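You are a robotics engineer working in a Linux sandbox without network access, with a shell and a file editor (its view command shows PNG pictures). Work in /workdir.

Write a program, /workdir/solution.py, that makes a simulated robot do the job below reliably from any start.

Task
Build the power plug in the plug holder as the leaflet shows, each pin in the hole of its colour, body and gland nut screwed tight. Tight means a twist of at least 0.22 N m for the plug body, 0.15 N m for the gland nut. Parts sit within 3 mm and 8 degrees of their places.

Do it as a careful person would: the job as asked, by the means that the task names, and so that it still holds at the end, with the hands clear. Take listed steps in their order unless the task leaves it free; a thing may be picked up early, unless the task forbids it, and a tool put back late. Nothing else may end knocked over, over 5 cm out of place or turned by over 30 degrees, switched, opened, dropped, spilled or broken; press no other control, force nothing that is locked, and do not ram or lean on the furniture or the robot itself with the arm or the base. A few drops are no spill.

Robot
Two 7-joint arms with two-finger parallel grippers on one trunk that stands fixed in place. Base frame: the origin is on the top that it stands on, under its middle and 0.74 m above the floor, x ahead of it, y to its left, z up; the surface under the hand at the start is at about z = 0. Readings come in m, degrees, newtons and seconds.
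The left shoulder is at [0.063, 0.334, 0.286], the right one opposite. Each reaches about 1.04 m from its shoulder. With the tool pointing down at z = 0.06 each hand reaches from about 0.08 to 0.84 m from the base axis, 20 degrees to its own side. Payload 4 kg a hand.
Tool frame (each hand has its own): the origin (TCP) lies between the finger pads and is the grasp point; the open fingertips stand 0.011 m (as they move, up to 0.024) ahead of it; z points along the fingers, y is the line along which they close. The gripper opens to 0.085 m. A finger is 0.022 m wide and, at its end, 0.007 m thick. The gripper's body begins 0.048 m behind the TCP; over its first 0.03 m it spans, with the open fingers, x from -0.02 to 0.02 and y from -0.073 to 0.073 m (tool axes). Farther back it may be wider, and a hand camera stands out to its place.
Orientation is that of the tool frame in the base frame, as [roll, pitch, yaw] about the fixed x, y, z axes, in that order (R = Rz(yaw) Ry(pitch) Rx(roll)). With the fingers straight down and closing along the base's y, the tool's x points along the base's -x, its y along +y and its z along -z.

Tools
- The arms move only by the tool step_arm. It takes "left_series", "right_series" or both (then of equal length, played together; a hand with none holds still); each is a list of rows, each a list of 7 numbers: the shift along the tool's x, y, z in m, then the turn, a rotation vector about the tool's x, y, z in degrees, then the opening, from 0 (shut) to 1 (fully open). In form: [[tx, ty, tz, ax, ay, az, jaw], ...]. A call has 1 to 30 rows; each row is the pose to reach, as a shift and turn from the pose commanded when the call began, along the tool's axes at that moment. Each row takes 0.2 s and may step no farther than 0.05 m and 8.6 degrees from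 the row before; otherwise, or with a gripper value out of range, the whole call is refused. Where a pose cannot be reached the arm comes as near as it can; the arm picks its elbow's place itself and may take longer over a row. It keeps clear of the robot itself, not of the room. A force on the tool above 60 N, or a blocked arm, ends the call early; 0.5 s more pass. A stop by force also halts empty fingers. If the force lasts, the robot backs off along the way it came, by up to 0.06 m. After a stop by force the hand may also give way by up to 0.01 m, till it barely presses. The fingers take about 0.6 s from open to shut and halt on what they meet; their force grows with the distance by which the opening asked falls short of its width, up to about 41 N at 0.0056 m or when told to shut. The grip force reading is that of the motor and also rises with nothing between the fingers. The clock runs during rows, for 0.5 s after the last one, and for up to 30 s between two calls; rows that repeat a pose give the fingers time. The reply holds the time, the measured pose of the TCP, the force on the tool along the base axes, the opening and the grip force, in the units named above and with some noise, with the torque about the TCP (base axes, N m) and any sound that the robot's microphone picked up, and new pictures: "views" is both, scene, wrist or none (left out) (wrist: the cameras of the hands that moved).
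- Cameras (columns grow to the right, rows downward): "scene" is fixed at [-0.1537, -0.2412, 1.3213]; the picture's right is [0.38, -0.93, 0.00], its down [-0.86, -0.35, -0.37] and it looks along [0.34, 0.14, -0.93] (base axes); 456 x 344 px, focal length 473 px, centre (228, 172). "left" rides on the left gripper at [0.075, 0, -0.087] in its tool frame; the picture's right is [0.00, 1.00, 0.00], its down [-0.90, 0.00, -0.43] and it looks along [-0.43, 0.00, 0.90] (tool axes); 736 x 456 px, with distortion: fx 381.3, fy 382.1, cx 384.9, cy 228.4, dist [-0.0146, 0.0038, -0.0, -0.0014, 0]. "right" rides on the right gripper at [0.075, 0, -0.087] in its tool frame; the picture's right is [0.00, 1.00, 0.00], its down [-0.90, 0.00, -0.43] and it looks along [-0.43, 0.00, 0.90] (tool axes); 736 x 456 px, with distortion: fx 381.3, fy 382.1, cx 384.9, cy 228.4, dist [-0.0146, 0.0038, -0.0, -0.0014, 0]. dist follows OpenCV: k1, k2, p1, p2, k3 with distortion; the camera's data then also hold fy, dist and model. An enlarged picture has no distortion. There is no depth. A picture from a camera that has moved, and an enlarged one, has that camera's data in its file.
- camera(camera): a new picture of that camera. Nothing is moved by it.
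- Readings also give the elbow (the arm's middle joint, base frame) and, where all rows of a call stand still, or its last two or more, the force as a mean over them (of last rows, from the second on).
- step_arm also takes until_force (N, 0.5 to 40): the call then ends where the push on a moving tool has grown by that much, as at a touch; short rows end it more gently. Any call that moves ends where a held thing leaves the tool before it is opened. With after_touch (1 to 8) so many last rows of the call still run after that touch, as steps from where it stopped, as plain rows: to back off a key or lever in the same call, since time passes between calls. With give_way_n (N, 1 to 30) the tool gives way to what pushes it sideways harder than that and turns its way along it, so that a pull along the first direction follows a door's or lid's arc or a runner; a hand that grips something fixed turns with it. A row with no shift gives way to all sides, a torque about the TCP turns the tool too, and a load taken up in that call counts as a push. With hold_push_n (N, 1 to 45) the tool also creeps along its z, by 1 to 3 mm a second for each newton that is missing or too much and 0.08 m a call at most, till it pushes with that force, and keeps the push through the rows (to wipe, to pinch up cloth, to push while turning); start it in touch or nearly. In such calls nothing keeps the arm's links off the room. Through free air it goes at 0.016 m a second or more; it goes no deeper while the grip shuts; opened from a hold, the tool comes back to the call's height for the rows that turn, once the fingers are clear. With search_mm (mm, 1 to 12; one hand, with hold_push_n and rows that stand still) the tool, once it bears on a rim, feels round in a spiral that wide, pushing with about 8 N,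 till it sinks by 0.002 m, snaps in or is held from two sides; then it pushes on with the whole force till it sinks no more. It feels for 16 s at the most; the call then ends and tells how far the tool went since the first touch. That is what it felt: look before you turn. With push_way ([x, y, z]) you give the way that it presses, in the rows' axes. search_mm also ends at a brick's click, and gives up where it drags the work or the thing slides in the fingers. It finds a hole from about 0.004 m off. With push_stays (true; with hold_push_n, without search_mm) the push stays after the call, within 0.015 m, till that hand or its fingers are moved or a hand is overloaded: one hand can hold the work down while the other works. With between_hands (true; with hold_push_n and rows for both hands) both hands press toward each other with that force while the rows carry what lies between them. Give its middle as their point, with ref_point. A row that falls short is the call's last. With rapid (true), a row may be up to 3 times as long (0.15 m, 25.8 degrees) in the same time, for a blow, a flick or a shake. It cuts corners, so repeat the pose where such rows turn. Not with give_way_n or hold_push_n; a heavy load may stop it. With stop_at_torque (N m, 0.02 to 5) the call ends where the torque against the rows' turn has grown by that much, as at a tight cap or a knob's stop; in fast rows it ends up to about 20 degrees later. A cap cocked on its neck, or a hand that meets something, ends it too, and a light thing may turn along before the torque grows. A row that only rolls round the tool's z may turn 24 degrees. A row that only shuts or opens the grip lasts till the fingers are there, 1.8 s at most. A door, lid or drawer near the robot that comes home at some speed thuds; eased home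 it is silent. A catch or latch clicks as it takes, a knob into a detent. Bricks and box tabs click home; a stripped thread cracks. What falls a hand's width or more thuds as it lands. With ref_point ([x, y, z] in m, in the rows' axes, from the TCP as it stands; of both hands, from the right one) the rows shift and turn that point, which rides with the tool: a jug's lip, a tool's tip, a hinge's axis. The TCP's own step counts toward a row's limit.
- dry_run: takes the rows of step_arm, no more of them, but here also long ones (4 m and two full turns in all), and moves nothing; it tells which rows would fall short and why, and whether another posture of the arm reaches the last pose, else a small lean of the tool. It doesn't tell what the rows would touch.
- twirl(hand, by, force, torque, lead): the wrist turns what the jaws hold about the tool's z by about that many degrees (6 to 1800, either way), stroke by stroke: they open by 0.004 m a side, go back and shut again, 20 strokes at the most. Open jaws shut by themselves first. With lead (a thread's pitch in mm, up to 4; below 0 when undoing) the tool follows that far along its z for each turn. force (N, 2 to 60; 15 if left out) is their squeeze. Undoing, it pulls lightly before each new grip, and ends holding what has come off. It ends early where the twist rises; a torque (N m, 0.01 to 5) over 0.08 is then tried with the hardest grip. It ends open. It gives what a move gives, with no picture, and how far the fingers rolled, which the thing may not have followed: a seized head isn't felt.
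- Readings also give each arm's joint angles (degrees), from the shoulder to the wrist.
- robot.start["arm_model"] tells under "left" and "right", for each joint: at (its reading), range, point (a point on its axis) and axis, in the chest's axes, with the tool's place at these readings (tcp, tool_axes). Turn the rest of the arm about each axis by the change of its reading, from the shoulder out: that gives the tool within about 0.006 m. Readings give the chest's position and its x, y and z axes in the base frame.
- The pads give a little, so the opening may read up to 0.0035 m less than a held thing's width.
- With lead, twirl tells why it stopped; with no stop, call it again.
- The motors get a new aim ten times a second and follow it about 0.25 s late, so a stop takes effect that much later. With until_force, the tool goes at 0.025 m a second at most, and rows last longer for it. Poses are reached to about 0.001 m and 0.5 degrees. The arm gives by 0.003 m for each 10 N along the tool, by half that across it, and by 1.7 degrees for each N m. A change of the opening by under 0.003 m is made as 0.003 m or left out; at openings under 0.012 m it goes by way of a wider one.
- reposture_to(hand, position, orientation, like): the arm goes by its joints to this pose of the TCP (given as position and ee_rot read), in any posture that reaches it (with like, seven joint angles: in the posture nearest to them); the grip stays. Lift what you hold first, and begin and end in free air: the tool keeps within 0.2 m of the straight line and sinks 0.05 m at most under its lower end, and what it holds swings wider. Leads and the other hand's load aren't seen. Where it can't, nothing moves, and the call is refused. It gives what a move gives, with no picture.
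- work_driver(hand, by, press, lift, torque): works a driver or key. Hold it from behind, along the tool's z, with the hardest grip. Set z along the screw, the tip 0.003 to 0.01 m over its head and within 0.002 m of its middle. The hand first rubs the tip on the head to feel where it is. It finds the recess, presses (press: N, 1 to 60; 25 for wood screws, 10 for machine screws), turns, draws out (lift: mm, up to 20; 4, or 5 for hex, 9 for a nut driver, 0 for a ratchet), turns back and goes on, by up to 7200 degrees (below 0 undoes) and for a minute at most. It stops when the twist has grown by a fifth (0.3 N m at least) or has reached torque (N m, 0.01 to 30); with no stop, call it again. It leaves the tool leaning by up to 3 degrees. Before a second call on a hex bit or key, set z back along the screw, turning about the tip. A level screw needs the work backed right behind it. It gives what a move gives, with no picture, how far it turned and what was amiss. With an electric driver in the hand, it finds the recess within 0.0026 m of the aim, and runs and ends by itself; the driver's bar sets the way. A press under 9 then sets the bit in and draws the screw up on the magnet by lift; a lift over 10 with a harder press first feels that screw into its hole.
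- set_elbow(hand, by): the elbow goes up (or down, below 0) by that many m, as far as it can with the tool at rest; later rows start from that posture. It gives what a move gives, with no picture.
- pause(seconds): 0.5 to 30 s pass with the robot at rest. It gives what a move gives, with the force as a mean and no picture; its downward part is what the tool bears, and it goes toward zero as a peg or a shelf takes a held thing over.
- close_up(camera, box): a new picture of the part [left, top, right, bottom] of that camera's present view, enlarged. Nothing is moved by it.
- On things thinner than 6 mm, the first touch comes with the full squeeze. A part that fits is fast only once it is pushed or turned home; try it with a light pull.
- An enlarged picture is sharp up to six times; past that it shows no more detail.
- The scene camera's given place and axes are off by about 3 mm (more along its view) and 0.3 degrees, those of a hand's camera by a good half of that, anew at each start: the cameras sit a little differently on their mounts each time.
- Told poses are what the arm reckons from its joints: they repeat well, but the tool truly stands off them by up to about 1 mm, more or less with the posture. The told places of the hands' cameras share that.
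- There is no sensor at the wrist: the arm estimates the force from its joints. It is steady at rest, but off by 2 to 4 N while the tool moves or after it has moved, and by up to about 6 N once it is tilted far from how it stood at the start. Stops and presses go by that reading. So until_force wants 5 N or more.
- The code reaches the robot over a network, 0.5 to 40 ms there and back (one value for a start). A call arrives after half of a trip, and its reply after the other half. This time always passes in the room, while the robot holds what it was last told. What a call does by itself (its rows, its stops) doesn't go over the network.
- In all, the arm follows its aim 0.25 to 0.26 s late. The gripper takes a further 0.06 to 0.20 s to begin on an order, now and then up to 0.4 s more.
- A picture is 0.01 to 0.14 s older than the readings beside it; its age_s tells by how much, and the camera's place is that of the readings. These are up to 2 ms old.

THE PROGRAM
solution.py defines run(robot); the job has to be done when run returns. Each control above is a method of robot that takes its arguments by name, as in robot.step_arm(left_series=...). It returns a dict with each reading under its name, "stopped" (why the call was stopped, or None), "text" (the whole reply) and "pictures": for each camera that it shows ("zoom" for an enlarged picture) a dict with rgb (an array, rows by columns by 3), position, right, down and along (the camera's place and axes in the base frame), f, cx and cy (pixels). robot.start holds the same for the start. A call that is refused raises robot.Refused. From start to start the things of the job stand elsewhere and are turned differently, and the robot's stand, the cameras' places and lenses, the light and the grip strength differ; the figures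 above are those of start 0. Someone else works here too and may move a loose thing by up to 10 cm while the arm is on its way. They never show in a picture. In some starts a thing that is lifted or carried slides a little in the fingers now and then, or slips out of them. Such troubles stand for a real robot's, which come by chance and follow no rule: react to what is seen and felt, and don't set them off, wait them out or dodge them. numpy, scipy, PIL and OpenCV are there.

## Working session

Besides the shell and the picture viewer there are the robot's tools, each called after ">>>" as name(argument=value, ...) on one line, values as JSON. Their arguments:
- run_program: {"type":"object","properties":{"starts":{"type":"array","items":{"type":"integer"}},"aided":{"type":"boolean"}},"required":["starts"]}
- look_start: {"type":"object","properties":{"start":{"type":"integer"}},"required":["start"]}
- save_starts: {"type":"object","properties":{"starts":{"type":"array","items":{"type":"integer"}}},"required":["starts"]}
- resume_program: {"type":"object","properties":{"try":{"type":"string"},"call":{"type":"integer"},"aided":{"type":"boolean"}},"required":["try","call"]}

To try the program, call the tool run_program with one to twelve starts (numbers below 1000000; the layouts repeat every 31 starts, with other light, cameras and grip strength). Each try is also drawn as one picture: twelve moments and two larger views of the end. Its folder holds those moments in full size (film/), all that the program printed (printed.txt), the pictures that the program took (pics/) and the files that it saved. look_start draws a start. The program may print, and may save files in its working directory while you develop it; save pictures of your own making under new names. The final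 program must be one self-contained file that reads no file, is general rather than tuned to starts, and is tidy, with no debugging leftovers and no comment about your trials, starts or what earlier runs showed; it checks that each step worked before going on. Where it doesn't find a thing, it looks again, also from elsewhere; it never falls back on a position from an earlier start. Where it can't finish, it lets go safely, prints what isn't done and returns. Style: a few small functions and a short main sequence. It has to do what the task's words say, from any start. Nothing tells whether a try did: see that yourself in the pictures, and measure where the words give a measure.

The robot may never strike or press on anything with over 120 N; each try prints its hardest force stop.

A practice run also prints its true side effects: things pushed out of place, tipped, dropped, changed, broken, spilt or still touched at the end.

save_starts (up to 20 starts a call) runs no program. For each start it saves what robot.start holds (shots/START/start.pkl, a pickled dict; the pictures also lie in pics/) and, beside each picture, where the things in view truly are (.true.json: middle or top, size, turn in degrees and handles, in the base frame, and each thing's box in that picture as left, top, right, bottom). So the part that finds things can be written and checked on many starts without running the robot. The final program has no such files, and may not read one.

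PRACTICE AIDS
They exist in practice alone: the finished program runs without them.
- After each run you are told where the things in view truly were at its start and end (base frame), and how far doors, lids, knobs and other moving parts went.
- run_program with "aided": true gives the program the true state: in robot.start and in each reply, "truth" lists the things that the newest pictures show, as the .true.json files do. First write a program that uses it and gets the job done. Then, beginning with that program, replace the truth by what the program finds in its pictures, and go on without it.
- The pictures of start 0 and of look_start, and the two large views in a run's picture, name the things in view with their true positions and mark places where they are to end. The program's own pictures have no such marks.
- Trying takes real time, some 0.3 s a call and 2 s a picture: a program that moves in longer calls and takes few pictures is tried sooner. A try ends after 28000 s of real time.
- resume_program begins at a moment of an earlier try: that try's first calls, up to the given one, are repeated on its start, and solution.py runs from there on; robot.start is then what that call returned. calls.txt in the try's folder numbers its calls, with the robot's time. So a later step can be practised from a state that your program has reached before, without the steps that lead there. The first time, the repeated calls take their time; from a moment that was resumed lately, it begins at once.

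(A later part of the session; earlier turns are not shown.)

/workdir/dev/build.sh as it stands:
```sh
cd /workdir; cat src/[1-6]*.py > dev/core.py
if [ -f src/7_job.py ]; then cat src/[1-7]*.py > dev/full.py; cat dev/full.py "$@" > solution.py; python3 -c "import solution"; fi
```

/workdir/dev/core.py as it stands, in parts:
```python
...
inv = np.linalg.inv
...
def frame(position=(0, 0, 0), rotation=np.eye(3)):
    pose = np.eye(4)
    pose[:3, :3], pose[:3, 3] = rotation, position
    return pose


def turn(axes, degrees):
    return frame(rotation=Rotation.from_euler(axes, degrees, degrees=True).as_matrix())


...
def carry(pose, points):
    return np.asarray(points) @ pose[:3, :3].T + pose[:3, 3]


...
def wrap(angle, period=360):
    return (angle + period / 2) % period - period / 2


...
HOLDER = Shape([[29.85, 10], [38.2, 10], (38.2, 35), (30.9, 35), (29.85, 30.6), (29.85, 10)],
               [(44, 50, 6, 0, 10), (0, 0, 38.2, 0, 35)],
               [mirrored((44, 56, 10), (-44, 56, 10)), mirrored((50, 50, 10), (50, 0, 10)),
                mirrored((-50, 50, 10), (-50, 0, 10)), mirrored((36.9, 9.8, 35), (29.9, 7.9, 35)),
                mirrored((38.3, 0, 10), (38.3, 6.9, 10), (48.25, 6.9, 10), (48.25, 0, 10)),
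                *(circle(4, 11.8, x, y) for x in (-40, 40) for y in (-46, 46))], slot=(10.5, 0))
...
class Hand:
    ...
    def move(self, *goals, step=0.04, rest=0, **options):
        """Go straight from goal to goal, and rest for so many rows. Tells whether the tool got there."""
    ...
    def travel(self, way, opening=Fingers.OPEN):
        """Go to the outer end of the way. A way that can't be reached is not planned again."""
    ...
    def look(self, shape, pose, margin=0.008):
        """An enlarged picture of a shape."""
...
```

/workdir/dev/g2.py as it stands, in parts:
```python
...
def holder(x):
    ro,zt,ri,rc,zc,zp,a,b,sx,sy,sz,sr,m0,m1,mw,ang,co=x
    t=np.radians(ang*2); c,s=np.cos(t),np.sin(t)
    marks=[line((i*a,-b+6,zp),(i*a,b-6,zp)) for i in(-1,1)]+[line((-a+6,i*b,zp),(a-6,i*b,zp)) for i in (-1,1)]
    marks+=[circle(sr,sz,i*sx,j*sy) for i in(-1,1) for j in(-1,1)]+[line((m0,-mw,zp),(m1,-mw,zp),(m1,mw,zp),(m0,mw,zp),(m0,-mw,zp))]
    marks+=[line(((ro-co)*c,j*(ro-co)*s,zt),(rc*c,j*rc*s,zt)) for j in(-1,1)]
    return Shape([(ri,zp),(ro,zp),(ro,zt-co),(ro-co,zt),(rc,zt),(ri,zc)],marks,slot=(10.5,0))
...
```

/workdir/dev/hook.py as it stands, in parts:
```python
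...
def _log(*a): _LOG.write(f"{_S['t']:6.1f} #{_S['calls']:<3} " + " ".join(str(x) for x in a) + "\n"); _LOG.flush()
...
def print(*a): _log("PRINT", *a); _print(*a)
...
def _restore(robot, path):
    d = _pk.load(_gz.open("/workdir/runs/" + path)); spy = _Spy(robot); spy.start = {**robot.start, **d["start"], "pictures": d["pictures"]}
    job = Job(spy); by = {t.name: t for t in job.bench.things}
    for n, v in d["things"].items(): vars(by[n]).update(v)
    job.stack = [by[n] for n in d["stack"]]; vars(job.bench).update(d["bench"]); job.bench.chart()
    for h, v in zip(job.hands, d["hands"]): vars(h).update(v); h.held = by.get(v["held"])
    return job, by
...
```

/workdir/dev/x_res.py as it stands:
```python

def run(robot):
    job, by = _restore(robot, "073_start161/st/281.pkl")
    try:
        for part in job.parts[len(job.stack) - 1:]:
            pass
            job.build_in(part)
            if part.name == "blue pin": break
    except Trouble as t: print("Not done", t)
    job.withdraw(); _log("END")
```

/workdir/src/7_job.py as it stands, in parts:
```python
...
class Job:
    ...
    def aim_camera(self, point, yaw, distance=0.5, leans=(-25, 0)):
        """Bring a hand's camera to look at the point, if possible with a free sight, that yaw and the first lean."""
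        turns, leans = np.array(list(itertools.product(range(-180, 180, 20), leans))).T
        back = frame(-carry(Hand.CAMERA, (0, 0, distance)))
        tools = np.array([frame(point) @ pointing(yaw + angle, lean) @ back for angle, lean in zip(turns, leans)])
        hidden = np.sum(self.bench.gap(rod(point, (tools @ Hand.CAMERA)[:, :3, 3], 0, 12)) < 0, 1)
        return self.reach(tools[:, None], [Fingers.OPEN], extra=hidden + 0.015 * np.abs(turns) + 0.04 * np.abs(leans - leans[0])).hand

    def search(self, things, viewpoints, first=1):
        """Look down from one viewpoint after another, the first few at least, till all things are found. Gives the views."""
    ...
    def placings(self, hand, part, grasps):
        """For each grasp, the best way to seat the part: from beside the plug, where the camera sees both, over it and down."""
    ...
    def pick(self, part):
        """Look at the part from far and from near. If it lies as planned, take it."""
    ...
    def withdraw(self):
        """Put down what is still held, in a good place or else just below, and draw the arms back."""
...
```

```bash
cd /workdir; cat > dev/t34.py <<'E'
import glob,re,numpy as np,sys
rows=[]
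for f in sorted(glob.glob('/workdir/runs/%s*/log.txt'%sys.argv[1])):
    L=open(f).read().split('\n'); hold=None
    for i,l in enumerate(L):
        m=re.search(r'check shell True.*true \[([^\]]*)\]',l)
        if m: hold=np.array(m[1].split(),float)
        m=re.search(r"PRINT Trying again: the (.*) doesn't show in its place",l)
        if m and hold is not None:
            name=m[1]
            if any(f"again: the {name} doesn't show in its place" in x for x in L[:i]): continue
            t=next((re.search(r'true \[([^\]]*)\] yaw (\S+) tilt (\d+)',x) for x in L[i+1:] if name in x and 'true [' in x),None)
            if not t: continue
            p=np.array(t[1].split(),float); d=p-hold
            ok=any(f'check {name} True' in x or (name=='ring' and 'press_home True' in x) for x in L[i:])
            if np.hypot(*d[:2])<90: rows.append((name[-3:],f.split('/')[3][:3]+'/'+f.split('/')[3][9:],l.split()[1],name,f"r{np.hypot(*d[:2]):.0f} b{np.degrees(np.arctan2(d[1],d[0])):.0f} z{p[2]:.0f} t{t[3]}","ok" if ok else "FAIL"))
            else: rows.append((name[-3:],"away",name[-3:],"ok" if ok else "FAIL"))
import collections
for r,n in sorted(collections.Counter(rows).items()): print(*r[1:], n if n>1 else "")
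E
python3 dev/t34.py '0[4-7]'
```

```text
076/172 #905 cage r4 b56 z151 t35 ok 
076/166 #373 carrier r20 b171 z89 t0 ok 
076/168 #170 carrier r3 b18 z84 t38 FAIL 
076/169 #121 carrier r4 b0 z84 t41 ok 
away ier FAIL 
away ier ok 
076/164 #343 ring r17 b152 z86 t67 FAIL 
076/166 #638 ring r4 b124 z93 t31 FAIL 
076/164 #281 retainer r8 b150 z111 t0 ok 
away ner FAIL 
away nut ok 
away ody FAIL 2
away ody ok 
076/167 #256 black pin r34 b-32 z66 t16 FAIL 
076/170 #213 brown pin r36 b178 z51 t11 FAIL 
away pin ok 4
```

```bash
cd /workdir; grep "STATE build_in green" runs/076_start16[239]/log.txt runs/073_start15[0-4]/log.txt; cat > dev/x_pins.py <<'E'

def _drop_pins(robot, path, seed):
    job, by = _restore(robot, path); rng = np.random.default_rng(seed); out = []; first = rng.uniform(0, 360)
    pins = [p for p in job.parts if p.is_pin]
    for i, part in enumerate(pins):
        while not any(h.held for h in job.hands): job.pick(part)
        h = next(h for h in job.hands if h.held)
        h.travel(job.placings(h, part, [h.grasp])[0])
        r, a = rng.uniform(0.018, 0.05), first + 144 * i
        now = (h.way.poses[1] @ inv(h.grasp))[:3, 3]
        h.move(frame((job.peak - now) * [1, 1, 0] + carry(turn("z", a), (r, 0, 0.005))) @ h.way.poses[1], step=0.02)
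        h.robot.step_arm(views="none", **{f"{h.side}_series": 3 * [[0, 0, 0, 0, 0, 0, 0.27]]}); h.robot.pause(seconds=2); h.held = None; h.jaw = 0.023; part.pose = None
        views = []
        for yaw in (180, 60, 300):
            h = job.aim_camera(job.peak - [0, 0, 0.02], yaw, 0.22, leans=(0, 15, 30))
            v = h.look(HOLDER, job.holder.pose @ np.diag([1, 1, 3, 1]), margin=0.015)
            views.append(dict(png=cv2.imencode(".png", v.rgb)[1], lens=v.lens, pose=v.pose, tool=h.pose))
        t = [t for n, t in _S["truth"].items() if n.endswith(part.name.replace(" pin", " contact pin"))]
        d = np.array(t[0]["centre"]) - job.peak * [1, 1, 0]
        _log("PIN", part.name, f"dropped r{1000 * r:.0f} b{wrap(a):.0f} -> r{1000 * np.hypot(*d[:2]):.0f} b{np.degrees(np.arctan2(d[1], d[0])):.0f} z{1000 * d[2]:.0f} t{t[0]['tilt']}")
        out.append(dict(part=part.name, views=views, truth=t[0], stack=[(x.name, x.pose) for x in job.stack]))
    _pk.dump(out, open("pins.pkl", "wb")); job.withdraw()
E
cat > dev/pins.sh <<'E'
cd /workdir; printf '\ndef run(robot): _drop_pins(robot, "%s/st/%s.pkl", %s)\n' $1 $2 $3 > dev/x_res.py; sh dev/build.sh dev/hook.py dev/x_pins.py dev/x_res.py
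E
cat dev/h0.txt dev/h1.txt | cut -c1-50
```

```text
runs/076_start162/log.txt: 528.9 #207 STATE build_in green pin
runs/076_start163/log.txt: 233.3 #117 STATE build_in green pin
runs/076_start169/log.txt: 290.8 #150 STATE build_in green pin
runs/073_start150/log.txt: 363.4 #181 STATE build_in green pin
runs/073_start151/log.txt: 424.5 #202 STATE build_in green pin
runs/073_start152/log.txt: 224.6 #127 STATE build_in green pin
runs/073_start153/log.txt: 256.0 #140 STATE build_in green pin
runs/073_start154/log.txt: 284.7 #147 STATE build_in green pin
076_start167 End() 330 0 15
076_start170 End() 240 0 18
076_start165 error("OpenCV(4.12.0) /io/opencv/modu
076_start168 End() 260 0 30
076_start173 End() 330 0 45
076_start172 End() 440 0 44
076_start164 End() 380 0 25
```

```bash
cd /workdir; sh dev/pins.sh 076_start163 117 1
```

```text
(no output)
```

>>> resume_program(try="076_start163", call=117, aided=true)

```text
start 163: the program ran to its end; ended at 462 s after 137 calls; force stops 0; side effects: none; picture: runs/077_start163/film.png
truly, at the start (base frame, m): plug shell middle [0.337, 0.472, 0.032], turned 172.0 degrees; contact carrier middle [0.392, 0.179, 0.015], turned -88.0 degrees; green contact pin middle [0.23, -0.248, 0.049], turned -90.0 degrees; black contact pin middle [0.23, -0.286, 0.048], turned -90.0 degrees; grey contact pin middle [0.23, -0.172, 0.048], turned -90.0 degrees; pin retainer middle [0.112, 0.447, 0.006], turned 115.0 degrees; sealing ring middle [0.165, 0.199, 0.004], turned 162.0 degrees; clamping cage middle [0.236, -0.023, 0.012], turned 94.0 degrees; cable grommet middle [0.347, -0.315, 0.013], turned -68.0 degrees; plug body middle [0.302, 0.298, 0.03], turned 18.0 degrees; gland nut middle [0.087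, 0.064, 0.017], turned 26.0 degrees; parts carton middle [0.605, 0.46, 0.075], turned -87.0 degrees; leaflet middle [0.61, 0.067, 0.133], turned -85.0 degrees; parts carton middle [0.605, -0.34, 0.075], turned -92.0 degrees
truly, at the end (base frame, m): plug shell middle [0.238, 0.125, 0.042], turned -91.0 degrees; contact carrier middle [0.238, 0.125, 0.069], turned -91.0 degrees; green contact pin middle [0.136, 0.124, 0.006], turned -92.0 degrees; brown contact pin middle [0.247, -0.049, 0.005], turned 126.0 degrees; black contact pin middle [0.234, 0.222, 0.005], turned -85.0 degrees; grey contact pin middle [0.214, -0.046, 0.012], turned 30.0 degrees; blue contact pin middle [0.371, 0.158, 0.005], turned -44.0 degrees; sealing ring middle [0.165, 0.199, 0.004], turned 162.0 degrees; clamping cage middle [0.232, -0.015, 0.012], turned 104.0 degrees; cable grommet middle [0.347, -0.315, 0.013], turned -68.0 degrees; plug body middle [0.302, 0.298, 0.03], turned 18.0 degrees; gland nut middle [0.087, 0.064, 0.017], turned 26.0 degrees
```

```bash
cd /workdir; sh dev/pins.sh 073_start152 127 2
```

```text
(no output)
```

>>> resume_program(try="073_start152", call=127, aided=true)

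```text
start 152: the program ran to its end; ended at 449 s after 132 calls; force stops 0; side effects: none; picture: runs/078_start152/film.png
truly, at the start (base frame, m): plug shell middle [0.277, 0.132, 0.032], turned -82.0 degrees; contact carrier middle [0.05, -0.098, 0.015], turned -12.0 degrees; green contact pin middle [0.18, -0.398, 0.049], turned -90.0 degrees; brown contact pin middle [0.18, -0.284, 0.048], turned -90.0 degrees; black contact pin middle [0.18, -0.436, 0.048], turned -90.0 degrees; grey contact pin middle [0.18, -0.322, 0.048], turned -90.0 degrees; blue contact pin middle [0.18, -0.36, 0.048], turned -90.0 degrees; pin retainer middle [0.292, 0.253, 0.006], turned 93.0 degrees; sealing ring middle [0.323, -0.003, 0.004], turned 134.0 degrees; clamping cage middle [0.232, -0.228, 0.012], turned -167.0 degrees; cable grommet middle [0.262, -0.133, 0.013], turned 104.0 degrees; plug body middle [-0.037, 0.13, 0.03], turned 161.0 degrees; gland nut middle [0.31, -0.376, 0.017], turned -100.0 degrees; leaflet middle [0.508, -0.094, 0.133], turned -96.0 degrees; parts carton middle [0.555, -0.49, 0.075], turned -92.0 degrees
truly, at the end (base frame, m): plug shell middle [0.189, -0.025, 0.042], turned -90.0 degrees; contact carrier middle [0.19, -0.025, 0.069], turned -90.0 degrees; green contact pin middle [0.186, 0.062, 0.01], turned -167.0 degrees; brown contact pin middle [0.169, -0.058, 0.05], turned -110.0 degrees; black contact pin middle [0.289, 0.009, 0.005], turned -80.0 degrees; grey contact pin middle [0.096, -0.023, 0.005], turned -69.0 degrees; blue contact pin middle [0.215, -0.056, 0.051], turned -63.0 degrees; pin retainer middle [0.292, 0.253, 0.006], turned 93.0 degrees; sealing ring middle [0.327, -0.005, 0.004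], turned 128.0 degrees; clamping cage middle [0.232, -0.228, 0.012], turned -167.0 degrees; cable grommet middle [0.262, -0.133, 0.013], turned 104.0 degrees; plug body middle [-0.037, 0.13, 0.03], turned 161.0 degrees; gland nut middle [0.31, -0.376, 0.017], turned -100.0 degrees
```

```bash
cd /workdir; sh dev/pins.sh 073_start153 140 3
```

```text
(no output)
```

>>> resume_program(try="073_start153", call=140, aided=true)

```text
start 153: the program ran to its end; ended at 562 s after 143 calls; force stops 0; side effects: none; picture: runs/079_start153/film.png
truly, at the start (base frame, m): plug shell middle [0.262, 0.104, 0.032], turned -71.0 degrees; contact carrier middle [0.029, 0.428, 0.015], turned 154.0 degrees; green contact pin middle [0.13, -0.148, 0.049], turned -90.0 degrees; black contact pin middle [0.13, -0.186, 0.048], turned -90.0 degrees; grey contact pin middle [0.13, -0.072, 0.048], turned -90.0 degrees; blue contact pin middle [0.13, -0.11, 0.048], turned -90.0 degrees; pin retainer middle [0.248, 0.212, 0.006], turned 148.0 degrees; sealing ring middle [0.192, 0.39, 0.004], turned 159.0 degrees; clamping cage middle [0.221, -0.283, 0.012], turned 4.0 degrees; cable grommet middle [0.025, -0.105, 0.013], turned -125.0 degrees; plug body middle [0.238, 0.55, 0.03], turned 169.0 degrees; gland nut middle [0.228, -0.105, 0.017], turned -128.0 degrees; parts carton middle [0.505, -0.24, 0.075], turned -92.0 degrees; leaflet middle [0.505, 0.153, 0.133], turned -83.0 degrees
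truly, at the end (base frame, m): plug shell middle [0.138, 0.225, 0.042], turned -90.0 degrees; contact carrier middle [0.138, 0.225, 0.069], turned -91.0 degrees; green contact pin middle [0.241, 0.246, 0.006], turned 162.0 degrees; brown contact pin middle [0.212, 0.343, 0.005], turned -117.0 degrees; black contact pin middle [0.055, 0.068, 0.005], turned -34.0 degrees; grey contact pin middle [0.068, 0.275, 0.005], turned -64.0 degrees; blue contact pin middle [0.258, 0.078, 0.005], turned 8.0 degrees; pin retainer middle [0.262, 0.206, 0.006], turned 145.0 degrees; sealing ring middle [0.193, 0.392, 0.004], turned 159.0 degrees; clamping cage middle [0.221, -0.283, 0.012], turned 4.0 degrees; cable grommet middle [0.025, -0.105, 0.013], turned -125.0 degrees; plug body middle [0.238, 0.55, 0.03], turned 169.0 degrees; gland nut middle [0.228, -0.105, 0.017], turned -128.0 degrees
```

```bash
cd /workdir; grep -h PIN runs/07[789]*/log.txt
```

```text
 289.2 #30  PIN green pin dropped r48 b-176 -> r103 b-180 z6 t87
 329.6 #56  PIN brown pin dropped r23 b-32 -> r153 b-92 z5 t86
 372.1 #82  PIN black pin dropped r48 b112 -> r98 b93 z5 t86
 412.6 #108 PIN grey pin dropped r28 b-104 -> r172 b-98 z12 t100
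 453.1 #134 PIN blue pin dropped r32 b40 -> r136 b14 z5 t86
 270.6 #26  PIN green pin dropped r28 b94 -> r87 b93 z10 t81
 312.2 #52  PIN brown pin dropped r44 b-122 -> r38 b-121 z50 t16
 357.7 #78  PIN black pin dropped r21 b22 -> r105 b19 z5 t86
 398.9 #104 PIN grey pin dropped r37 b166 -> r94 b179 z5 t86
 439.7 #130 PIN blue pin dropped r41 b-50 -> r40 b-51 z51 t5
 314.5 #28  PIN green pin dropped r26 b31 -> r103 b11 z6 t87
 382.7 #58  PIN brown pin dropped r44 b175 -> r138 b58 z5 t87
 444.8 #86  PIN black pin dropped r37 b-41 -> r179 b-118 z5 t87
 500.2 #113 PIN grey pin dropped r21 b103 -> r87 b146 z5 t86
 554.5 #140 PIN blue pin dropped r32 b-113 -> r189 b-51 z5 t86
```

```bash
cd /workdir; ls; ls src dev | head -100; wc -l src/*
```

```text
dev
log.txt
pics
runs
shots
solution.py
src
start0
dev:
a.png
a0.png
a1.png
b.png
ba.py
build.sh
cal.py
cases.py
core.py
cov.py
data.py
drop.py
drop2.py
e1.py
e2.py
e3.py
e4.py
e5.py
ed.py
exp.py
f0.txt
f0a.txt
f1.txt
f1a.txt
feas.py
full.py
full_076.py
g1.py
g2.py
g3.py
g4.py
g5.py
g6.py
geo.py
h0.txt
h1.txt
harvest.py
he_left.npy
he_right.npy
hook.py
kin.py
l.sh
leaf.png
lib0.py
m.py
meas.py
mont.py
off.py
pins.sh
rec.py
res.sh
s.py
s2.py
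s_main.py
scene_m0.png
scene_m1.png
scene_m2.png
shapes0.py
shells.pkl
src_v1
src_v2
src_v3
src_v4
src_v5
src_v6
t1.py
t10.py
t11.py
t12.py
t13.py
t14.py
t15.py
t16.py
t17.py
t18.py
t19.py
t2.py
t20.py
t21.py
t22.py
t23.py
t23_c.txt
t23_c2.txt
t23_s.txt
t23_s2.txt
t24.py
t25.py
t25_1.txt
t25_2.txt
t26.py
t26_0.txt
t26_1.txt
t27.py
t28.py
t29.py
t3.py
t30.py
t31.py
t32.py
  110 src/1_geometry.py
  150 src/2_shapes.py
  171 src/3_vision.py
  185 src/4_room.py
  111 src/5_finding.py
  257 src/6_hand.py
  676 src/7_job.py
 1660 total
```

```bash
cd /workdir; cat src/7_job.py
```

```text
# ---------------------------------------------------------------- the plug

@dataclass(eq=False)
class Part(Thing):
    """A part of the plug. Heights are above its own bottom."""
    width: float  # between the fingers
    hold: float  # how far down the fingers take it
    base: Thing  # what it goes onto
    seat: np.ndarray  # its pose on the base
    clear: float  # how far down there is room for the fingers once it is seated
    slack: float  # so far above its seat it has surely entered
    spins: int = 0  # in how many turns it fits; 0 for any
    thread: tuple = None  # lead (mm), travel and twist
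    last_seen = None
    misses = 0
    fell = verified = cramped = upset = on_plug = tight = False

    is_pin = property(lambda self: isinstance(self.shape, Pin))
    lying = property(lambda self: 45 < tilt(self.pose) < 135)
    bottom = property(lambda self: carry(self.pose, self.shape.hull)[:, 2].min())
    on_mat = property(lambda self: self.bottom < 0.004)
    perched = property(lambda self: self.fell and not self.on_mat and not self.is_pin)
    loose = property(lambda self: self.width + (0.008 if self.cramped else 0.016))
    place = property(lambda self: self.base.pose @ self.seat @ lift(-self.thread[1] if self.tight else 0))

    @property
    def spots(self):
        """The points on its axis at which it may be taken while it lies."""
        return carry(self.pose, [(0, 0, z) for z in ((0.076, 0.048, 0.03, 0.012) if self.is_pin else [self.hold + 0.005])])

    def fills(self, opening):
        return 0.4 * self.width < opening < self.width + 0.005

    def misturn(self, spin):
        """By how much a spin about its axis is off the nearest one that makes no difference."""
        return wrap(spin, 360 / self.spins) if self.spins else 0

    def relocate(self, pose):
        """Take the measured pose, but for a spin about its axis that makes no difference."""
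        spin, self.pose = heading(inv(self.pose) @ pose), pose
        self.pose = pose @ turn("z", np.degrees(np.arctan2(-pose[2, 1], -pose[2, 0])) if self.lying else self.misturn(spin) - spin)

    def lose(self, point):
        self.pose, self.last_seen, self.fell, self.verified, self.on_plug = None, point, True, False, False

    def slip(self, point):
        """The part left the fingers at the point. It may have dropped into its place, or a pin back into the rack."""
        there, back = (np.linalg.norm((pose[:3, 3] - point)[:2]) for pose in (self.place, self.pose))
        if there < 0.04:
            self.pose, self.on_plug, self.fell = self.place, True, True
        elif back > 0.1 or not self.is_pin:
            self.lose(point)

    def doubt(self, pose):
        """How far the loose part may be off the pose, in mm and degrees along its own axes."""
        if self.perched:
            return [3, 3, 3, 5, 5, 0.01]
        if 45 < tilt(pose) < 135:
            return [1, 5, 5, 8, 4, 0.01] if abs(pose[2, 1]) < 0.7 else [5, 1, 5, 4, 8, 0.01]
        return [5, 5, 1, *2 * [3 if self.fell else 0.3], 8 if self.spins else 0.01]

    def grasps(self, lean):
        """Tool poses with that lean that take the part as it lies."""
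        if self.lying and self.shape.flat:
            return []
        if self.lying:
            spots = self.spots
            spots[:, 2] = np.maximum(spots[:, 2] - 0.008, 0.001)
            spots, yaws = map(frame, spots), np.degrees(np.arctan2(self.pose[1, 2], self.pose[0, 2])) + np.array([0, 180])
        else:
            upright = self.pose @ lift(self.hold)
            spots = [upright if tilt(self.pose) < 90 else self.pose @ lift(min(0.016, self.shape.height - 0.003)) @ turn("x", 180)]
            yaws = [yaw for yaw in range(0, 360, 15) if self.shape is not CARRIER or abs(wrap(yaw, 180)) <= 45]
        corner = frame((-0.007 * np.sign(lean), 0.0268 * (self.shape is RING), -Fingers(self.width).tip))
        return [spot @ lift(0.004 * abs(np.sin(np.radians(lean)))) @ pointing(yaw, lean) @ corner for spot in spots for yaw in yaws]

    def lowest(self, grasp):
        """The height of the fingertips' lowest corner on the part."""
        return carry(grasp, [(x, 0, Fingers(self.width).tip) for x in (-0.01, 0.01)])[:, 2].min()

    def seatable(self, grasp):
        return abs(lean_of(grasp)) < 65 and self.clear - self.lowest(grasp) < self.slack - 0.001


def plug(holder):
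    """The parts in the leaflet's order."""
    shell = Part("shell", SHELL, "red", 0.0587, 0.032, holder, lift(0.010), 0.024, 0.003, spins=1)
    carrier = Part("carrier", CARRIER, "light", 0.0449, 0.021, shell, lift(0.044), 0.018, 0.009, spins=1)
    pins = [Part(f"{colour} pin", shape, "any", 0.0108, shape.height - 0.017, carrier,
                 frame(np.r_[hole, 50.5] / 1000) @ lift(-shape.height), shape.height + 0.002, 0.038)
            for colour, hole, shape in zip(PIN_COLOURS, HOLES, [EARTH_PIN] + 4 * [PIN])]
    body = Part("body", BODY, "light", 0.0583, 0.023, shell, lift(0.061), 0, 0.003, thread=(3, 0.006, 0.45))
    return [shell, carrier, *pins,
            Part("retainer", RETAINER, "yellow", 0.0484, 0.0025, carrier, lift(0.032), -0.01, 0.005, spins=5),
            Part("ring", RING, "yellow", 0.005, 0.003, shell, lift(0.047), 0.05, 0.055),
            body,
            Part("cage", CAGE, "light", 0.0275, 0.018, body, lift(0.064), 0.013, 0.009),
            Part("grommet", GROMMET, "black", 0.0268, 0.017, body, lift(0.072), 0.014, 0.009),
            Part("nut", NUT, "red", 0.0449, 0.012, body, lift(0.0745), 0, 0.003, thread=(2.5, 0.0065, 0.35))]


def alike(a, b):
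    change = inv(a) @ b
    return np.linalg.norm(change[:3, 3]) < 0.006 and np.linalg.norm(rotvec(change)) < 8


def distinct(poses, count):
    """The first few of the poses whose axes point different ways."""
    return [pose for i, pose in enumerate(poses) if all(pose[:3, 2] @ other[:3, 2] < 0.97 for other in poses[:i])][:count]


def lean_of(tool):
    return np.degrees(np.arctan2(-tool[2, 0], -tool[2, 2]))


def yaw_of(tool):
    return np.degrees(np.arctan2(-tool[0, 1], tool[1, 1]))


def awkwardness(lean):
    return 0.03 * abs(lean) + 0.01 * max(lean, 0)


def cheapest(ways):
    return min(filter(None, ways), key=lambda way: way.cost, default=None)


def hooked(bearing):
    """The pose of a ring, on its seat, that hangs on the shell's neck with its high side at the bearing."""
    return turn("z", bearing) @ frame((-0.0013, 0, 0.012)) @ turn("y", -14) @ lift(-0.004)


def stripes(view, cage):
    """How strongly the near wall of the cage is striped towards its top."""
    eye = carry(inv(cage), view.eye)
    angles = np.arctan2(eye[1], eye[0]) + np.linspace(-1, 1, 60)
    band = np.c_[0.014 * np.cos(angles), 0.014 * np.sin(angles), 0.0195 + 0 * angles]
    return np.abs(np.diff(sample(view.rgb, view.pixels(carry(cage, band))).mean(1))).sum()


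def borne_out(view, part, pose, hiding):
    """Whether more than edges tell that the part is there: the cage's slits, or else its colour beside those edges."""
    if part.shape is CAGE:
        return max(stripes(view, pose) for pose in either_way(CAGE, pose)) > 680
    pixels = view.pixels(visible_edges(view, [(part.shape, pose)], hiding)[:, 0])
    tint = sample(cv2.dilate(view.masks[part.colour], np.ones((9, 9))), pixels).mean()
    return tint > (0.7 if part.shape is RING else 0.88)


def keyed_by_colour(view, carrier):
    """The carrier's pose, turned by so many holes that their colours agree."""
    costs = colour_costs(view, carry(carrier, np.array([circle(6.3, 30, *hole)[:, 0] for hole in HOLES]) / 1000))
    return carrier @ turn("z", 72 * np.argmin([np.trace(np.roll(costs, -step, 0)) for step in range(5)]))


# ---------------------------------------------------------------- the job

class Job:
    VIEWPOINTS = [(0.28, -0.26, 180), (0.08, -0.14, 0), (0.28, 0.26, 180), (0.08, 0.14, 0), (0.16, 0.42, -120),
                  (0.3, 0, 180), (0.3, 0.42, -120), (0.16, -0.42, 120), (0.2, 0.1, 90), (0.2, -0.1, -90)]
    LEANS = (0, -15, 15, -30, 30, -45, 45, -60, 60)

    def __init__(self, robot):
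        self.holder, self.rack = Thing("holder", HOLDER, "light"), Thing("rack", RACK, "light")
        self.parts, self.stack = plug(self.holder), [self.holder]
        self.bench = Bench([self.holder, self.rack, *self.parts])
        left, right = self.hands = [Hand(robot, side, self.bench) for side in ("left", "right")]
        left.other, right.other = right, left

    pieces = property(lambda self: [(thing.shape, thing.pose) for thing in self.stack])
    top = property(lambda self: max(thing.pose[2, 3] + thing.shape.height for thing in self.stack))
    peak = property(lambda self: np.r_[self.holder.pose[:2, 3], self.top])

    def reach(self, runs, openings, ignore=(), extra=0):
        """Bring whichever hand does it best to any of the runs, each of which may cost extra. Gives the way."""
        ways = []
        for hand in self.hands:
            for way, cost in zip(hand.ways(runs, openings, ignore), np.broadcast_to(extra, len(runs))):
                if way:
                    way.cost += cost + 0.4 * hand.parked
                    ways.append(way)
        if not ways:
            raise Trouble("neither hand has room there")
        way = cheapest(ways)
        way.hand.travel(way, Fingers.OPEN if any(openings) else 0)
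        return way

    # ------------------------------------------------------------ finding

    def aim_camera(self, point, yaw, distance=0.5, leans=(-25, 0)):
        """Bring a hand's camera to look at the point, if possible with a free sight, that yaw and the first lean."""
        turns, leans = np.array(list(itertools.product(range(-180, 180, 20), leans))).T
        back = frame(-carry(Hand.CAMERA, (0, 0, distance)))
        tools = np.array([frame(point) @ pointing(yaw + angle, lean) @ back for angle, lean in zip(turns, leans)])
        hidden = np.sum(self.bench.gap(rod(point, (tools @ Hand.CAMERA)[:, :3, 3], 0, 12)) < 0, 1)
        return self.reach(tools[:, None], [Fingers.OPEN], extra=hidden + 0.015 * np.abs(turns) + 0.04 * np.abs(leans - leans[0])).hand

    def search(self, things, viewpoints, first=1):
        """Look down from one viewpoint after another, the first few at least, till all things are found. Gives the views."""
        views = []
        for count, (x, y, yaw) in enumerate(viewpoints, 1):
            try:
                views.append(self.aim_camera((x, y, 0), yaw).glance())
                self.bench.note(views[-1])
            except Trouble as trouble:
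                print(f"No look at [{x:.2f}, {y:.2f}]: {trouble}.")
            for thing in things * (count >= first):
                if thing.pose is None:
                    thing.pose = find(thing, views, self.bench, least=0.6 - 0.03 * (count - first))
            if all(thing.pose is not None for thing in things):
                break
        self.bench.chart()
        return views

    def survey(self):
        """Find all things, the holder's mark, and which pin stands where in the rack."""
        for hand in self.hands:
            x, y, z = hand.aim[:3, 3]
            hand.move(frame((x - 0.1, np.clip(y, -0.36, 0.36), z + 0.1), hand.aim[:3, :3]))
            hand.glance()
        loose = sorted((part for part in self.parts if not part.is_pin), key=lambda part: -part.shape.height)
        things = [self.holder, self.rack, *loose]
        views = self.search(things, self.VIEWPOINTS, first=5)
        for thing in things:
            if thing.pose is None:
                raise Trouble(f"the {thing.name} can't be found")
        sides, mark = [self.holder.pose, self.holder.pose @ turn("z", 180)], circle(3, 10, x=43.3)[:, 0] / 1000
        self.holder.pose = max(sides, key=lambda pose: sum(sample(view.masks["yellow"], view.pixels(carry(pose, mark))).sum() for view in views))
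        self.read_rack()

    def read_rack(self):
        for yaw in (180, 0, 90):
            hand = self.aim_camera(self.rack.centre + [0, 0, 0.04], heading(self.rack.pose) + yaw, 0.28, leans=[0])
            view = hand.look(RACK, self.rack.pose @ lift(0.03), margin=0.03)
            pieces = [(RACK, self.rack.pose), *((PIN, self.rack.pose @ socket) for socket in SOCKETS)]
            score, motion = fit(view, pieces, self.rack.pose, [4, 4, 1, 0.2, 0.2, 3], hand.fingers)
            if score > 0.3:
                self.rack.pose = motion @ self.rack.pose
                poses = [self.rack.pose @ socket for socket in SOCKETS]
                fronts = [0.0053 * (view.eye - pose[:3, 3]) / np.linalg.norm((view.eye - pose[:3, 3])[:2]) * [1, 1, 0] for pose in poses]
                sleeves = [carry(pose, np.linspace((0, 0, 0.069), (0, 0, 0.079), 9)) + front for pose, front in zip(poses, fronts)]
                pins = [part for part in self.parts if part.is_pin]
                for socket, colour in zip(*linear_sum_assignment(colour_costs(view, np.array(sleeves)))):
                    pins[colour].pose, pins[colour].verified = poses[socket], True
                return
        raise Trouble("the pins don't show in the rack")

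    def sight(self, hand, part, afresh=False):
        """Measure a loose part closely; afresh, also which way round it is. Tells whether it is there."""
        shape, anyhow = part.shape, afresh and (part.fell or tilt(part.pose) > 135)
        view = hand.look(shape, part.pose, margin=0.03 if anyhow else 0.012)
        hiding = hand.fingers + [(RACK, self.rack.pose)] + self.pieces * (not part.on_mat)
        outline, poses = shape.plain if part.spins and (afresh or tilt(part.pose) > 45) else shape, [part.pose]
        if anyhow and part.perched:
            poses += [measure(view, outline, [pose], [12, 12, 12, 8, 8, 0.01], hiding)[1] for pose in perches(shape, self.peak)]
        elif anyhow:
            poses = tumbles(part)
        fits = [measure(view, outline, [pose], part.doubt(pose), hiding) for pose in poses]
        fits.sort(key=lambda fit: -fit[0] - 0.5 * part.on_mat * match(view, part, fit[1], reach=0)[0])
        score, pose = fits[0]
        if afresh and part.spins:
            poses = distinct([pose for _, pose in fits for pose in either_way(shape, pose)[:1 + anyhow]], 6)
            poses = np.vstack([likely_spins(view, shape, pose, hiding) for pose in poses])
            score, pose = measure(view, shape, poses, [1, 1, 1, *2 * [3 if anyhow else 0.3], 4], hiding)
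        if score < (0.32 if anyhow else 0.25) or score < 0.55 and part.on_mat and match(view, part, pose)[0] < 0.3:
            return False
        if afresh and part.perched and not borne_out(view, part, pose, hiding):
            return False
        if afresh and shape is CARRIER and tilt(pose) < 45:
            pose = keyed_by_colour(view, pose)
        if afresh and shape is CAGE:
            pose = max(either_way(shape, pose), key=lambda pose: stripes(view, pose))
        part.relocate(pose)
        if part.is_pin and part.lying:  # a thin thing's distance shows poorly, but it rests on the mat
            middle = part.centre
< truncated lines 278-393 >
...elf, part):
        """Look for a lost part, first where it was last seen.

        If it doesn't show, look on the plug next, or else draw what looks most like it into the open."""
        views = self.search([part], [(*part.last_seen[:2], 180), (*part.last_seen[:2], 0), *self.VIEWPOINTS])
        if part.pose is None:
            part.mistaken, part.misses = (), part.misses + 1
            part.pose = find(part, views, self.bench, least=0.15)
            if part.pose is None or part.misses % 2 == 0:
                part.pose, part.on_plug = part.place, True
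            else:
                self.draw(part)
            raise Trouble(f"the {part.name} can't be found")
        for other in self.parts[self.parts.index(part) + 1:]:  # they may have been shifted as well
            pose = None if other.is_pin else find(other, views, self.bench, least=0.6)
            if pose is not None and np.linalg.norm(carry(pose, (0, 0, other.shape.height / 2)) - other.centre) > 0.008:
                other.pose, other.fell = pose, True

    def draw(self, part):
        """Move a part along the mat to where there is more room to take it.

        The shut fingers push it from behind or, where they don't fit there, press on its top."""
        hull = carry(part.pose, part.shape.hull)
        top = hull[:, 2].max()
        low = max(top - 0.02, 0.001)
        shifts = [carry(turn("z", bearing), (length, 0, 0)) for bearing in range(0, 360, 20) for length in (0.04, 0.09, 0.15)]
        lanes = np.linspace(shifts, 0, 5, axis=1)
        room = self.bench.room(part.centre + lanes, [part])
        gaps = self.bench.gap(np.insert(hull + lanes[:, :, None], 3, 0, axis=-1), [part]).min(2)
        free = np.flatnonzero((gaps.min(1) > gaps[:, -1] - 0.003) & (room.min(1) > room[:, -1] - 0.005))
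        gains = 70 * np.minimum(room[:, 0], 0.09) - 10 * np.linalg.norm(shifts, axis=1)
        runs, costs = [], []
        for lane in sorted(free, key=lambda lane: -gains[lane])[:12]:
            ahead = shifts[lane] / np.linalg.norm(shifts[lane])
            behind = part.centre + ahead * (np.min((hull - part.centre) @ ahead) - 0.016)
            starts = [(*behind[:2], low), *((x, y, top) for x, y, _ in part.spots)]
            for (x, y, z), yaw, lean in itertools.product(starts, range(0, 360, 30), self.LEANS):
                tool = frame((x, y, z + abs(lean) / 5000)) @ pointing(yaw, lean) @ lift(-Fingers(0).tip)
                near = lift(top + 0.015 - z) @ tool
                runs.append([*(frame(shift) @ tool for shift in lanes[lane, ::2]), near, near @ lift(-0.06)])
                costs.append(awkwardness(lean) - gains[lane] + 2 * (z == top))
        part.lose(part.centre)
        way = self.reach(runs, [0], [part], costs)
        hand, (end, _, start, near, _) = way.hand, way.poses
        hand.move(near)
        if not hand.move(lift(low - top - 0.015) @ near, until_force=7, step=0.003):
            hand.move(lift(-0.003) @ hand.aim)
        hand.move(frame((end - start)[:3, 3]) @ hand.aim, until_force=20, step=0.005)
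        hand.move(lift(0.04) @ hand.aim, lift(0.04) @ hand.aim @ lift(-0.04), step=0.02)

    def make_room(self, part):
        """First look at the mat round a part that can't be taken, and allow for a closer fit. Failing that, move the part."""
        if part.cramped:
            self.draw(part)
        else:
            part.cramped = True
            self.search([], [(*part.centre[:2], 180)])

    def pick(self, part):
        """Look at the part from far and from near. If it lies as planned, take it."""
        way, planned = self.plan(part), part.pose
        if not way:
            return self.make_room(part)
        hand, (tool, _, near, far) = way.hand, way.poses
        hand.travel(way)
        part.verified = False
        for pose in (far, near):
            hand.move(pose)
            if not self.sight(hand, part):
                return part.lose(part.centre)
            if not alike(planned, part.pose):
                return None
        tool, near = part.pose @ inv(planned) @ [tool, near]
        hand.jaw = part.loose
        hand.move(near, rest=2)
        hand.move(tool, until_force=10, step=0.005)
        if np.linalg.norm((hand.pose - tool)[:3, 3]) < 0.003:
            hand.grip(0)
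            if part.fills(hand.opening):
                hand.held, hand.grasp, part.upset, part.misses = part, inv(part.pose) @ hand.pose, part.lying, 0
            else:
                hand.grip(part.loose)
        hand.move(near, step=0.02)
        if not hand.held:
            hand.barred.append(way.poses[0])
            if part.on_mat:
                part.lose(part.centre)
            raise Trouble(f"the fingers missed the {part.name}")

    def put(self, hand, part):
        """Put the held part on the plug; if this grasp won't do for that, set it down to take it anew."""
        fit_for_it = part.seatable(hand.grasp) and not (part.spins and part.upset)
        placing = fit_for_it and self.placings(hand, part, [hand.grasp])[0]
        part.misses += 1
        if placing and not (part.misses > 3 and self.settings(hand, part, hand.grasp)):
            hand.travel(placing)
            self.insert(hand, part)
        else:
            self.set_down(hand, part)

    def insert(self, hand, part):
        """Measure the held part and its place, lower it in, and let go if it has entered."""
        held = self.sight_held(hand, part)
        view, _ = self.sight_stack(hand, [(part.shape, held)])
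        hiding = [piece for piece in self.pieces if piece[1] is not part.base.pose] + hand.fingers + [(part.shape, held)]
        score, pose = measure(view, part.base.shape, [part.base.pose], [0.5, 0.5, 0.2, 0.05, 0.05, 2], hiding)
        place = (pose if score > 0.3 else part.base.pose) @ part.seat
        spin = heading(inv(place) @ held)
        seated = place @ turn("z", spin - part.misturn(spin)) @ hand.grasp
        above = lift(self.rise(part, hand.grasp)) @ seated
        hand.move(above, step=0.02)
        hand.move(lift(max(-0.003, part.clear - part.lowest(hand.grasp))) @ seated, until_force=10, step=0.004)
        if (hand.pose - seated)[2, 3] > part.slack:
            hand.feel_in(3 if part.misses < 3 else 5)
        if (hand.pose - seated)[2, 3] < part.slack + 0.012 * bool(part.thread):  # a thread that has caught would pull the plug out
            hand.let_go(part.loose)
            part.pose, part.on_plug, hand.jaw = place, True, Fingers.OPEN
        hand.move(above, step=0.02)
        if hand.held:
            raise Trouble(f"the {part.name} didn't go in")

    def set_down(self, hand, part):
        """Set the held part down in a good place, or else just below if the mat is free there."""
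        way = self.settings(hand, part, hand.grasp)
        if way:
            hand.travel(way)
        elif self.bench.room(hand.pose[:3, 3], [part]) < 0.02:
            raise Trouble(f"there is no room to set the {part.name} down")
        self.lay(hand, part)

    def lay(self, hand, part):
        """Lower the held part till it rests, let go and rise."""
        down = lift(-carry(hand.aim @ inv(hand.grasp), part.shape.hull)[:, 2].min()) @ hand.aim
        hand.move(lift(-0.003) @ down, until_force=8, step=0.003)
        hand.let_go(part.loose)
        part.pose = down @ inv(hand.grasp)
        hand.move(lift(0.08) @ hand.aim, step=0.02)

    def over_plug(self, part, runs, openings=(Fingers.OPEN,), extra=0):
        """Bring a hand over the part on the plug along the best of the runs. Gives the hand, and the run as measured from there."""
        way = self.reach(runs, openings, [*self.stack, part], extra)
        motion = self.sight_stack(way.hand, [(part.shape, part.pose)])[1]
        part.pose = motion @ part.pose
        return way.hand, motion @ way.poses

    def check(self, part):
        """Measure the part on the plug, from another side after each miss. Tells whether it sits in its place."""
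        swing = 90 * (part.misses > 1)
        yaws, yaw = np.arange(0, 360, 15), next(yaw_of(hand.aim) for hand in self.hands if not hand.parked)
        spot = frame((*self.holder.pose[:2, 3], max(self.top, part.place[2, 3] + part.shape.height) + 0.04))
        hand, _ = self.over_plug(part, [[spot @ pointing(yaw + angle, 0)] for angle in yaws], extra=0.02 * np.maximum(swing - np.abs(wrap(yaws)), 0))
        view = hand.look(part.shape, part.place @ lift(0.005), margin=0.012)
        hiding, least = hand.fingers + self.pieces, 0.25 if part.shape is CAGE else 0.38
        if part.shape is RING:
            poses, spread = [part.place @ hooked(bearing) for bearing in range(0, 360, 45)], [0.7, 0.7, 2, 4, 4, 0.01]
        else:
            poses, spread = [part.place @ lift(height) for height in (0.008, 0.018)], [1, 1, 3, 1, 1, 3 if part.spins else 0.01]
        seated, raised = (measure(view, part.shape, some, spread, hiding) for some in ([part.place], poses))
        score, part.pose = best([(seated[0] + 0.03, seated[1]), raised])
        if score < least or part.fell and not borne_out(view, part, part.pose, hiding):
            part.lose(part.place[:3, 3])
            if not part.is_pin:
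                part.pose = frame(self.peak)
            raise Trouble(f"the {part.name} doesn't show in its place")
        change = inv(part.place) @ part.pose
        return abs(change[2, 3]) < 0.0025 and tilt(change) < 4

    def unhook(self, ring):
        """Stroke the low side of a ring that hangs on the shell's neck upwards, so that it comes level and drops."""
        low = np.degrees(np.arctan2(ring.pose[1, 2], ring.pose[0, 2]))
        half, tip = Fingers.OPEN / 2, Fingers(Fingers.OPEN).tip
        path = [(0.025, 0.002), (0.033, 0.002), (half, 0.002), (half, 0.08)]
        choices = list(itertools.product(range(-40, 41, 10), (-90, 90), (0, -20, 20)))
        runs = [[frame(ring.place[:3, 3]) @ turn("z", low + side) @ frame((radius - half, 0, height + abs(lean) / 5000))
                 @ pointing(yaw, lean) @ lift(-tip) for radius, height in path] for side, yaw, lean in choices]
        hand, (pressed, near, beside, above) = self.over_plug(ring, runs, extra=np.abs(choices) @ [0.2, 0, 0.3])
        if hand.move(beside, until_force=10, step=0.005):
            hand.move(near, step=0.005)
            hand.move(pressed, until_force=10, step=0.001)
            touching = frame((pressed - near)[:3, 3] / 16) @ hand.aim
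            hand.move(touching, lift(0.012) @ touching, step=0.001)
            hand.move(lift(0.012) @ beside, step=0.004)
        hand.move(above)

    def press_home(self, ring):
        """Press the ring down onto the shoulder with both fingertips. Tells whether it got there."""
        opening = 0.0545
        home = frame(ring.place[:3, 3]) @ lift(RING.height + Fingers(opening).tip)
        runs = [[home @ lift(height) @ pointing(yaw, 0) for height in (0, 0.07)] for yaw in range(0, 360, 15)]
        hand, (home, above) = self.over_plug(ring, runs, [opening, Fingers.OPEN])
        hand.grip(opening)
        hand.move(lift(-0.003) @ home, until_force=10, step=0.004)
        there = (hand.pose - home)[2, 3] < 0.002
        hand.move(above, step=0.02)
        return there

    def screw(self, part):
        """Turn the part home, in short strokes so that the hand's camera stays clear."""
        lead, _, twist = part.thread
        grip = frame(part.pose[:3, 3]) @ lift(part.hold + Fingers(part.width).tip)
        yaws, strokes = np.array(list(itertools.product(range(0, 360, 15), (75, 50, 30)))).T
        runs = [[*(grip @ pointing(yaw - angle, 0) for angle in (stroke + 15, stroke / 2, -10, 0)),
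                 lift(part.shape.height + 0.01) @ grip @ pointing(yaw, 0)] for yaw, stroke in zip(yaws, strokes)]
        hand, (end, *_, start, above) = self.over_plug(part, runs, [part.width, part.loose], extra=150 / strokes)
        stroke = round(rotvec(inv(start) @ end)[2]) - 15
        hand.jaw = part.loose
        hand.move(start, until_force=10, step=0.005)
        for _ in range(1800 // stroke):
            stopped = hand.call("twirl", hand=hand.side, by=stroke, force=20, torque=twist, lead=lead)
            hand.aim, part.tight = hand.pose, "rose to the torque" in (stopped or "")
            hand.move(frame((*start[:2, 3], hand.pose[2, 3]), start[:3, :3]))
            if part.tight:
                break
        hand.jaw = Fingers.OPEN
        hand.move(above)

    def finish(self, part):
        """Look at a part that is on the plug and do what it still needs. Tells whether it needed nothing."""
        seated = self.check(part)
        if part.shape is RING and tilt(part.pose) < 11:
            part.misses += 1
            if self.press_home(part):
                part.pose = part.place
                return True
        elif seated and (part.tight or not part.thread):
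            return True
        elif seated:
            self.screw(part)
        elif part.shape is RING:
            self.unhook(part)
        elif part.tight:
            raise Trouble(f"the {part.name} is tight but not home")
        else:
            part.on_plug = False
            raise Trouble(f"the {part.name} doesn't sit in its place")
        return False

    def build_in(self, part):
        """Take whichever step the part needs next, till it is in its place."""
        troubles = []
        for hand in self.hands:
            hand.barred, hand.unreached = [], []
        for _ in range(60):
            try:
                hand = next((hand for hand in self.hands if hand.held), None)
                if hand:
                    self.put(hand, part)
                elif part.pose is None:
                    self.find_again(part)
                elif part.on_plug:
                    if self.finish(part):
                        return self.stack.append(part)
                elif part.verified:
                    self.pick(part)
                else:
                    self.inspect(part)
            except Trouble as trouble:
                if troubles.count(str(trouble)) > 5:
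                    raise
                troubles.append(str(trouble))
                print(f"Trying again: {trouble}.")
        raise Trouble(f"the {part.name} could not be built in")

    def withdraw(self):
        """Put down what is still held, in a good place or else just below, and draw the arms back."""
        for hand, step in itertools.product(self.hands, (self.set_down, self.lay, None)):
            try:
                if not step:
                    hand.park()
                elif hand.held:
                    step(hand, hand.held)
            except Trouble as trouble:
                print(f"While the {hand.side} hand withdrew: {trouble}.")


def run(robot):
    job = Job(robot)
    try:
        job.survey()
        for part in job.parts:
            job.build_in(part)
    except Trouble as trouble:
        print(f"Not done: {', '.join(part.name for part in job.parts if part not in job.stack)}, because {trouble}.")
    job.withdraw()
```

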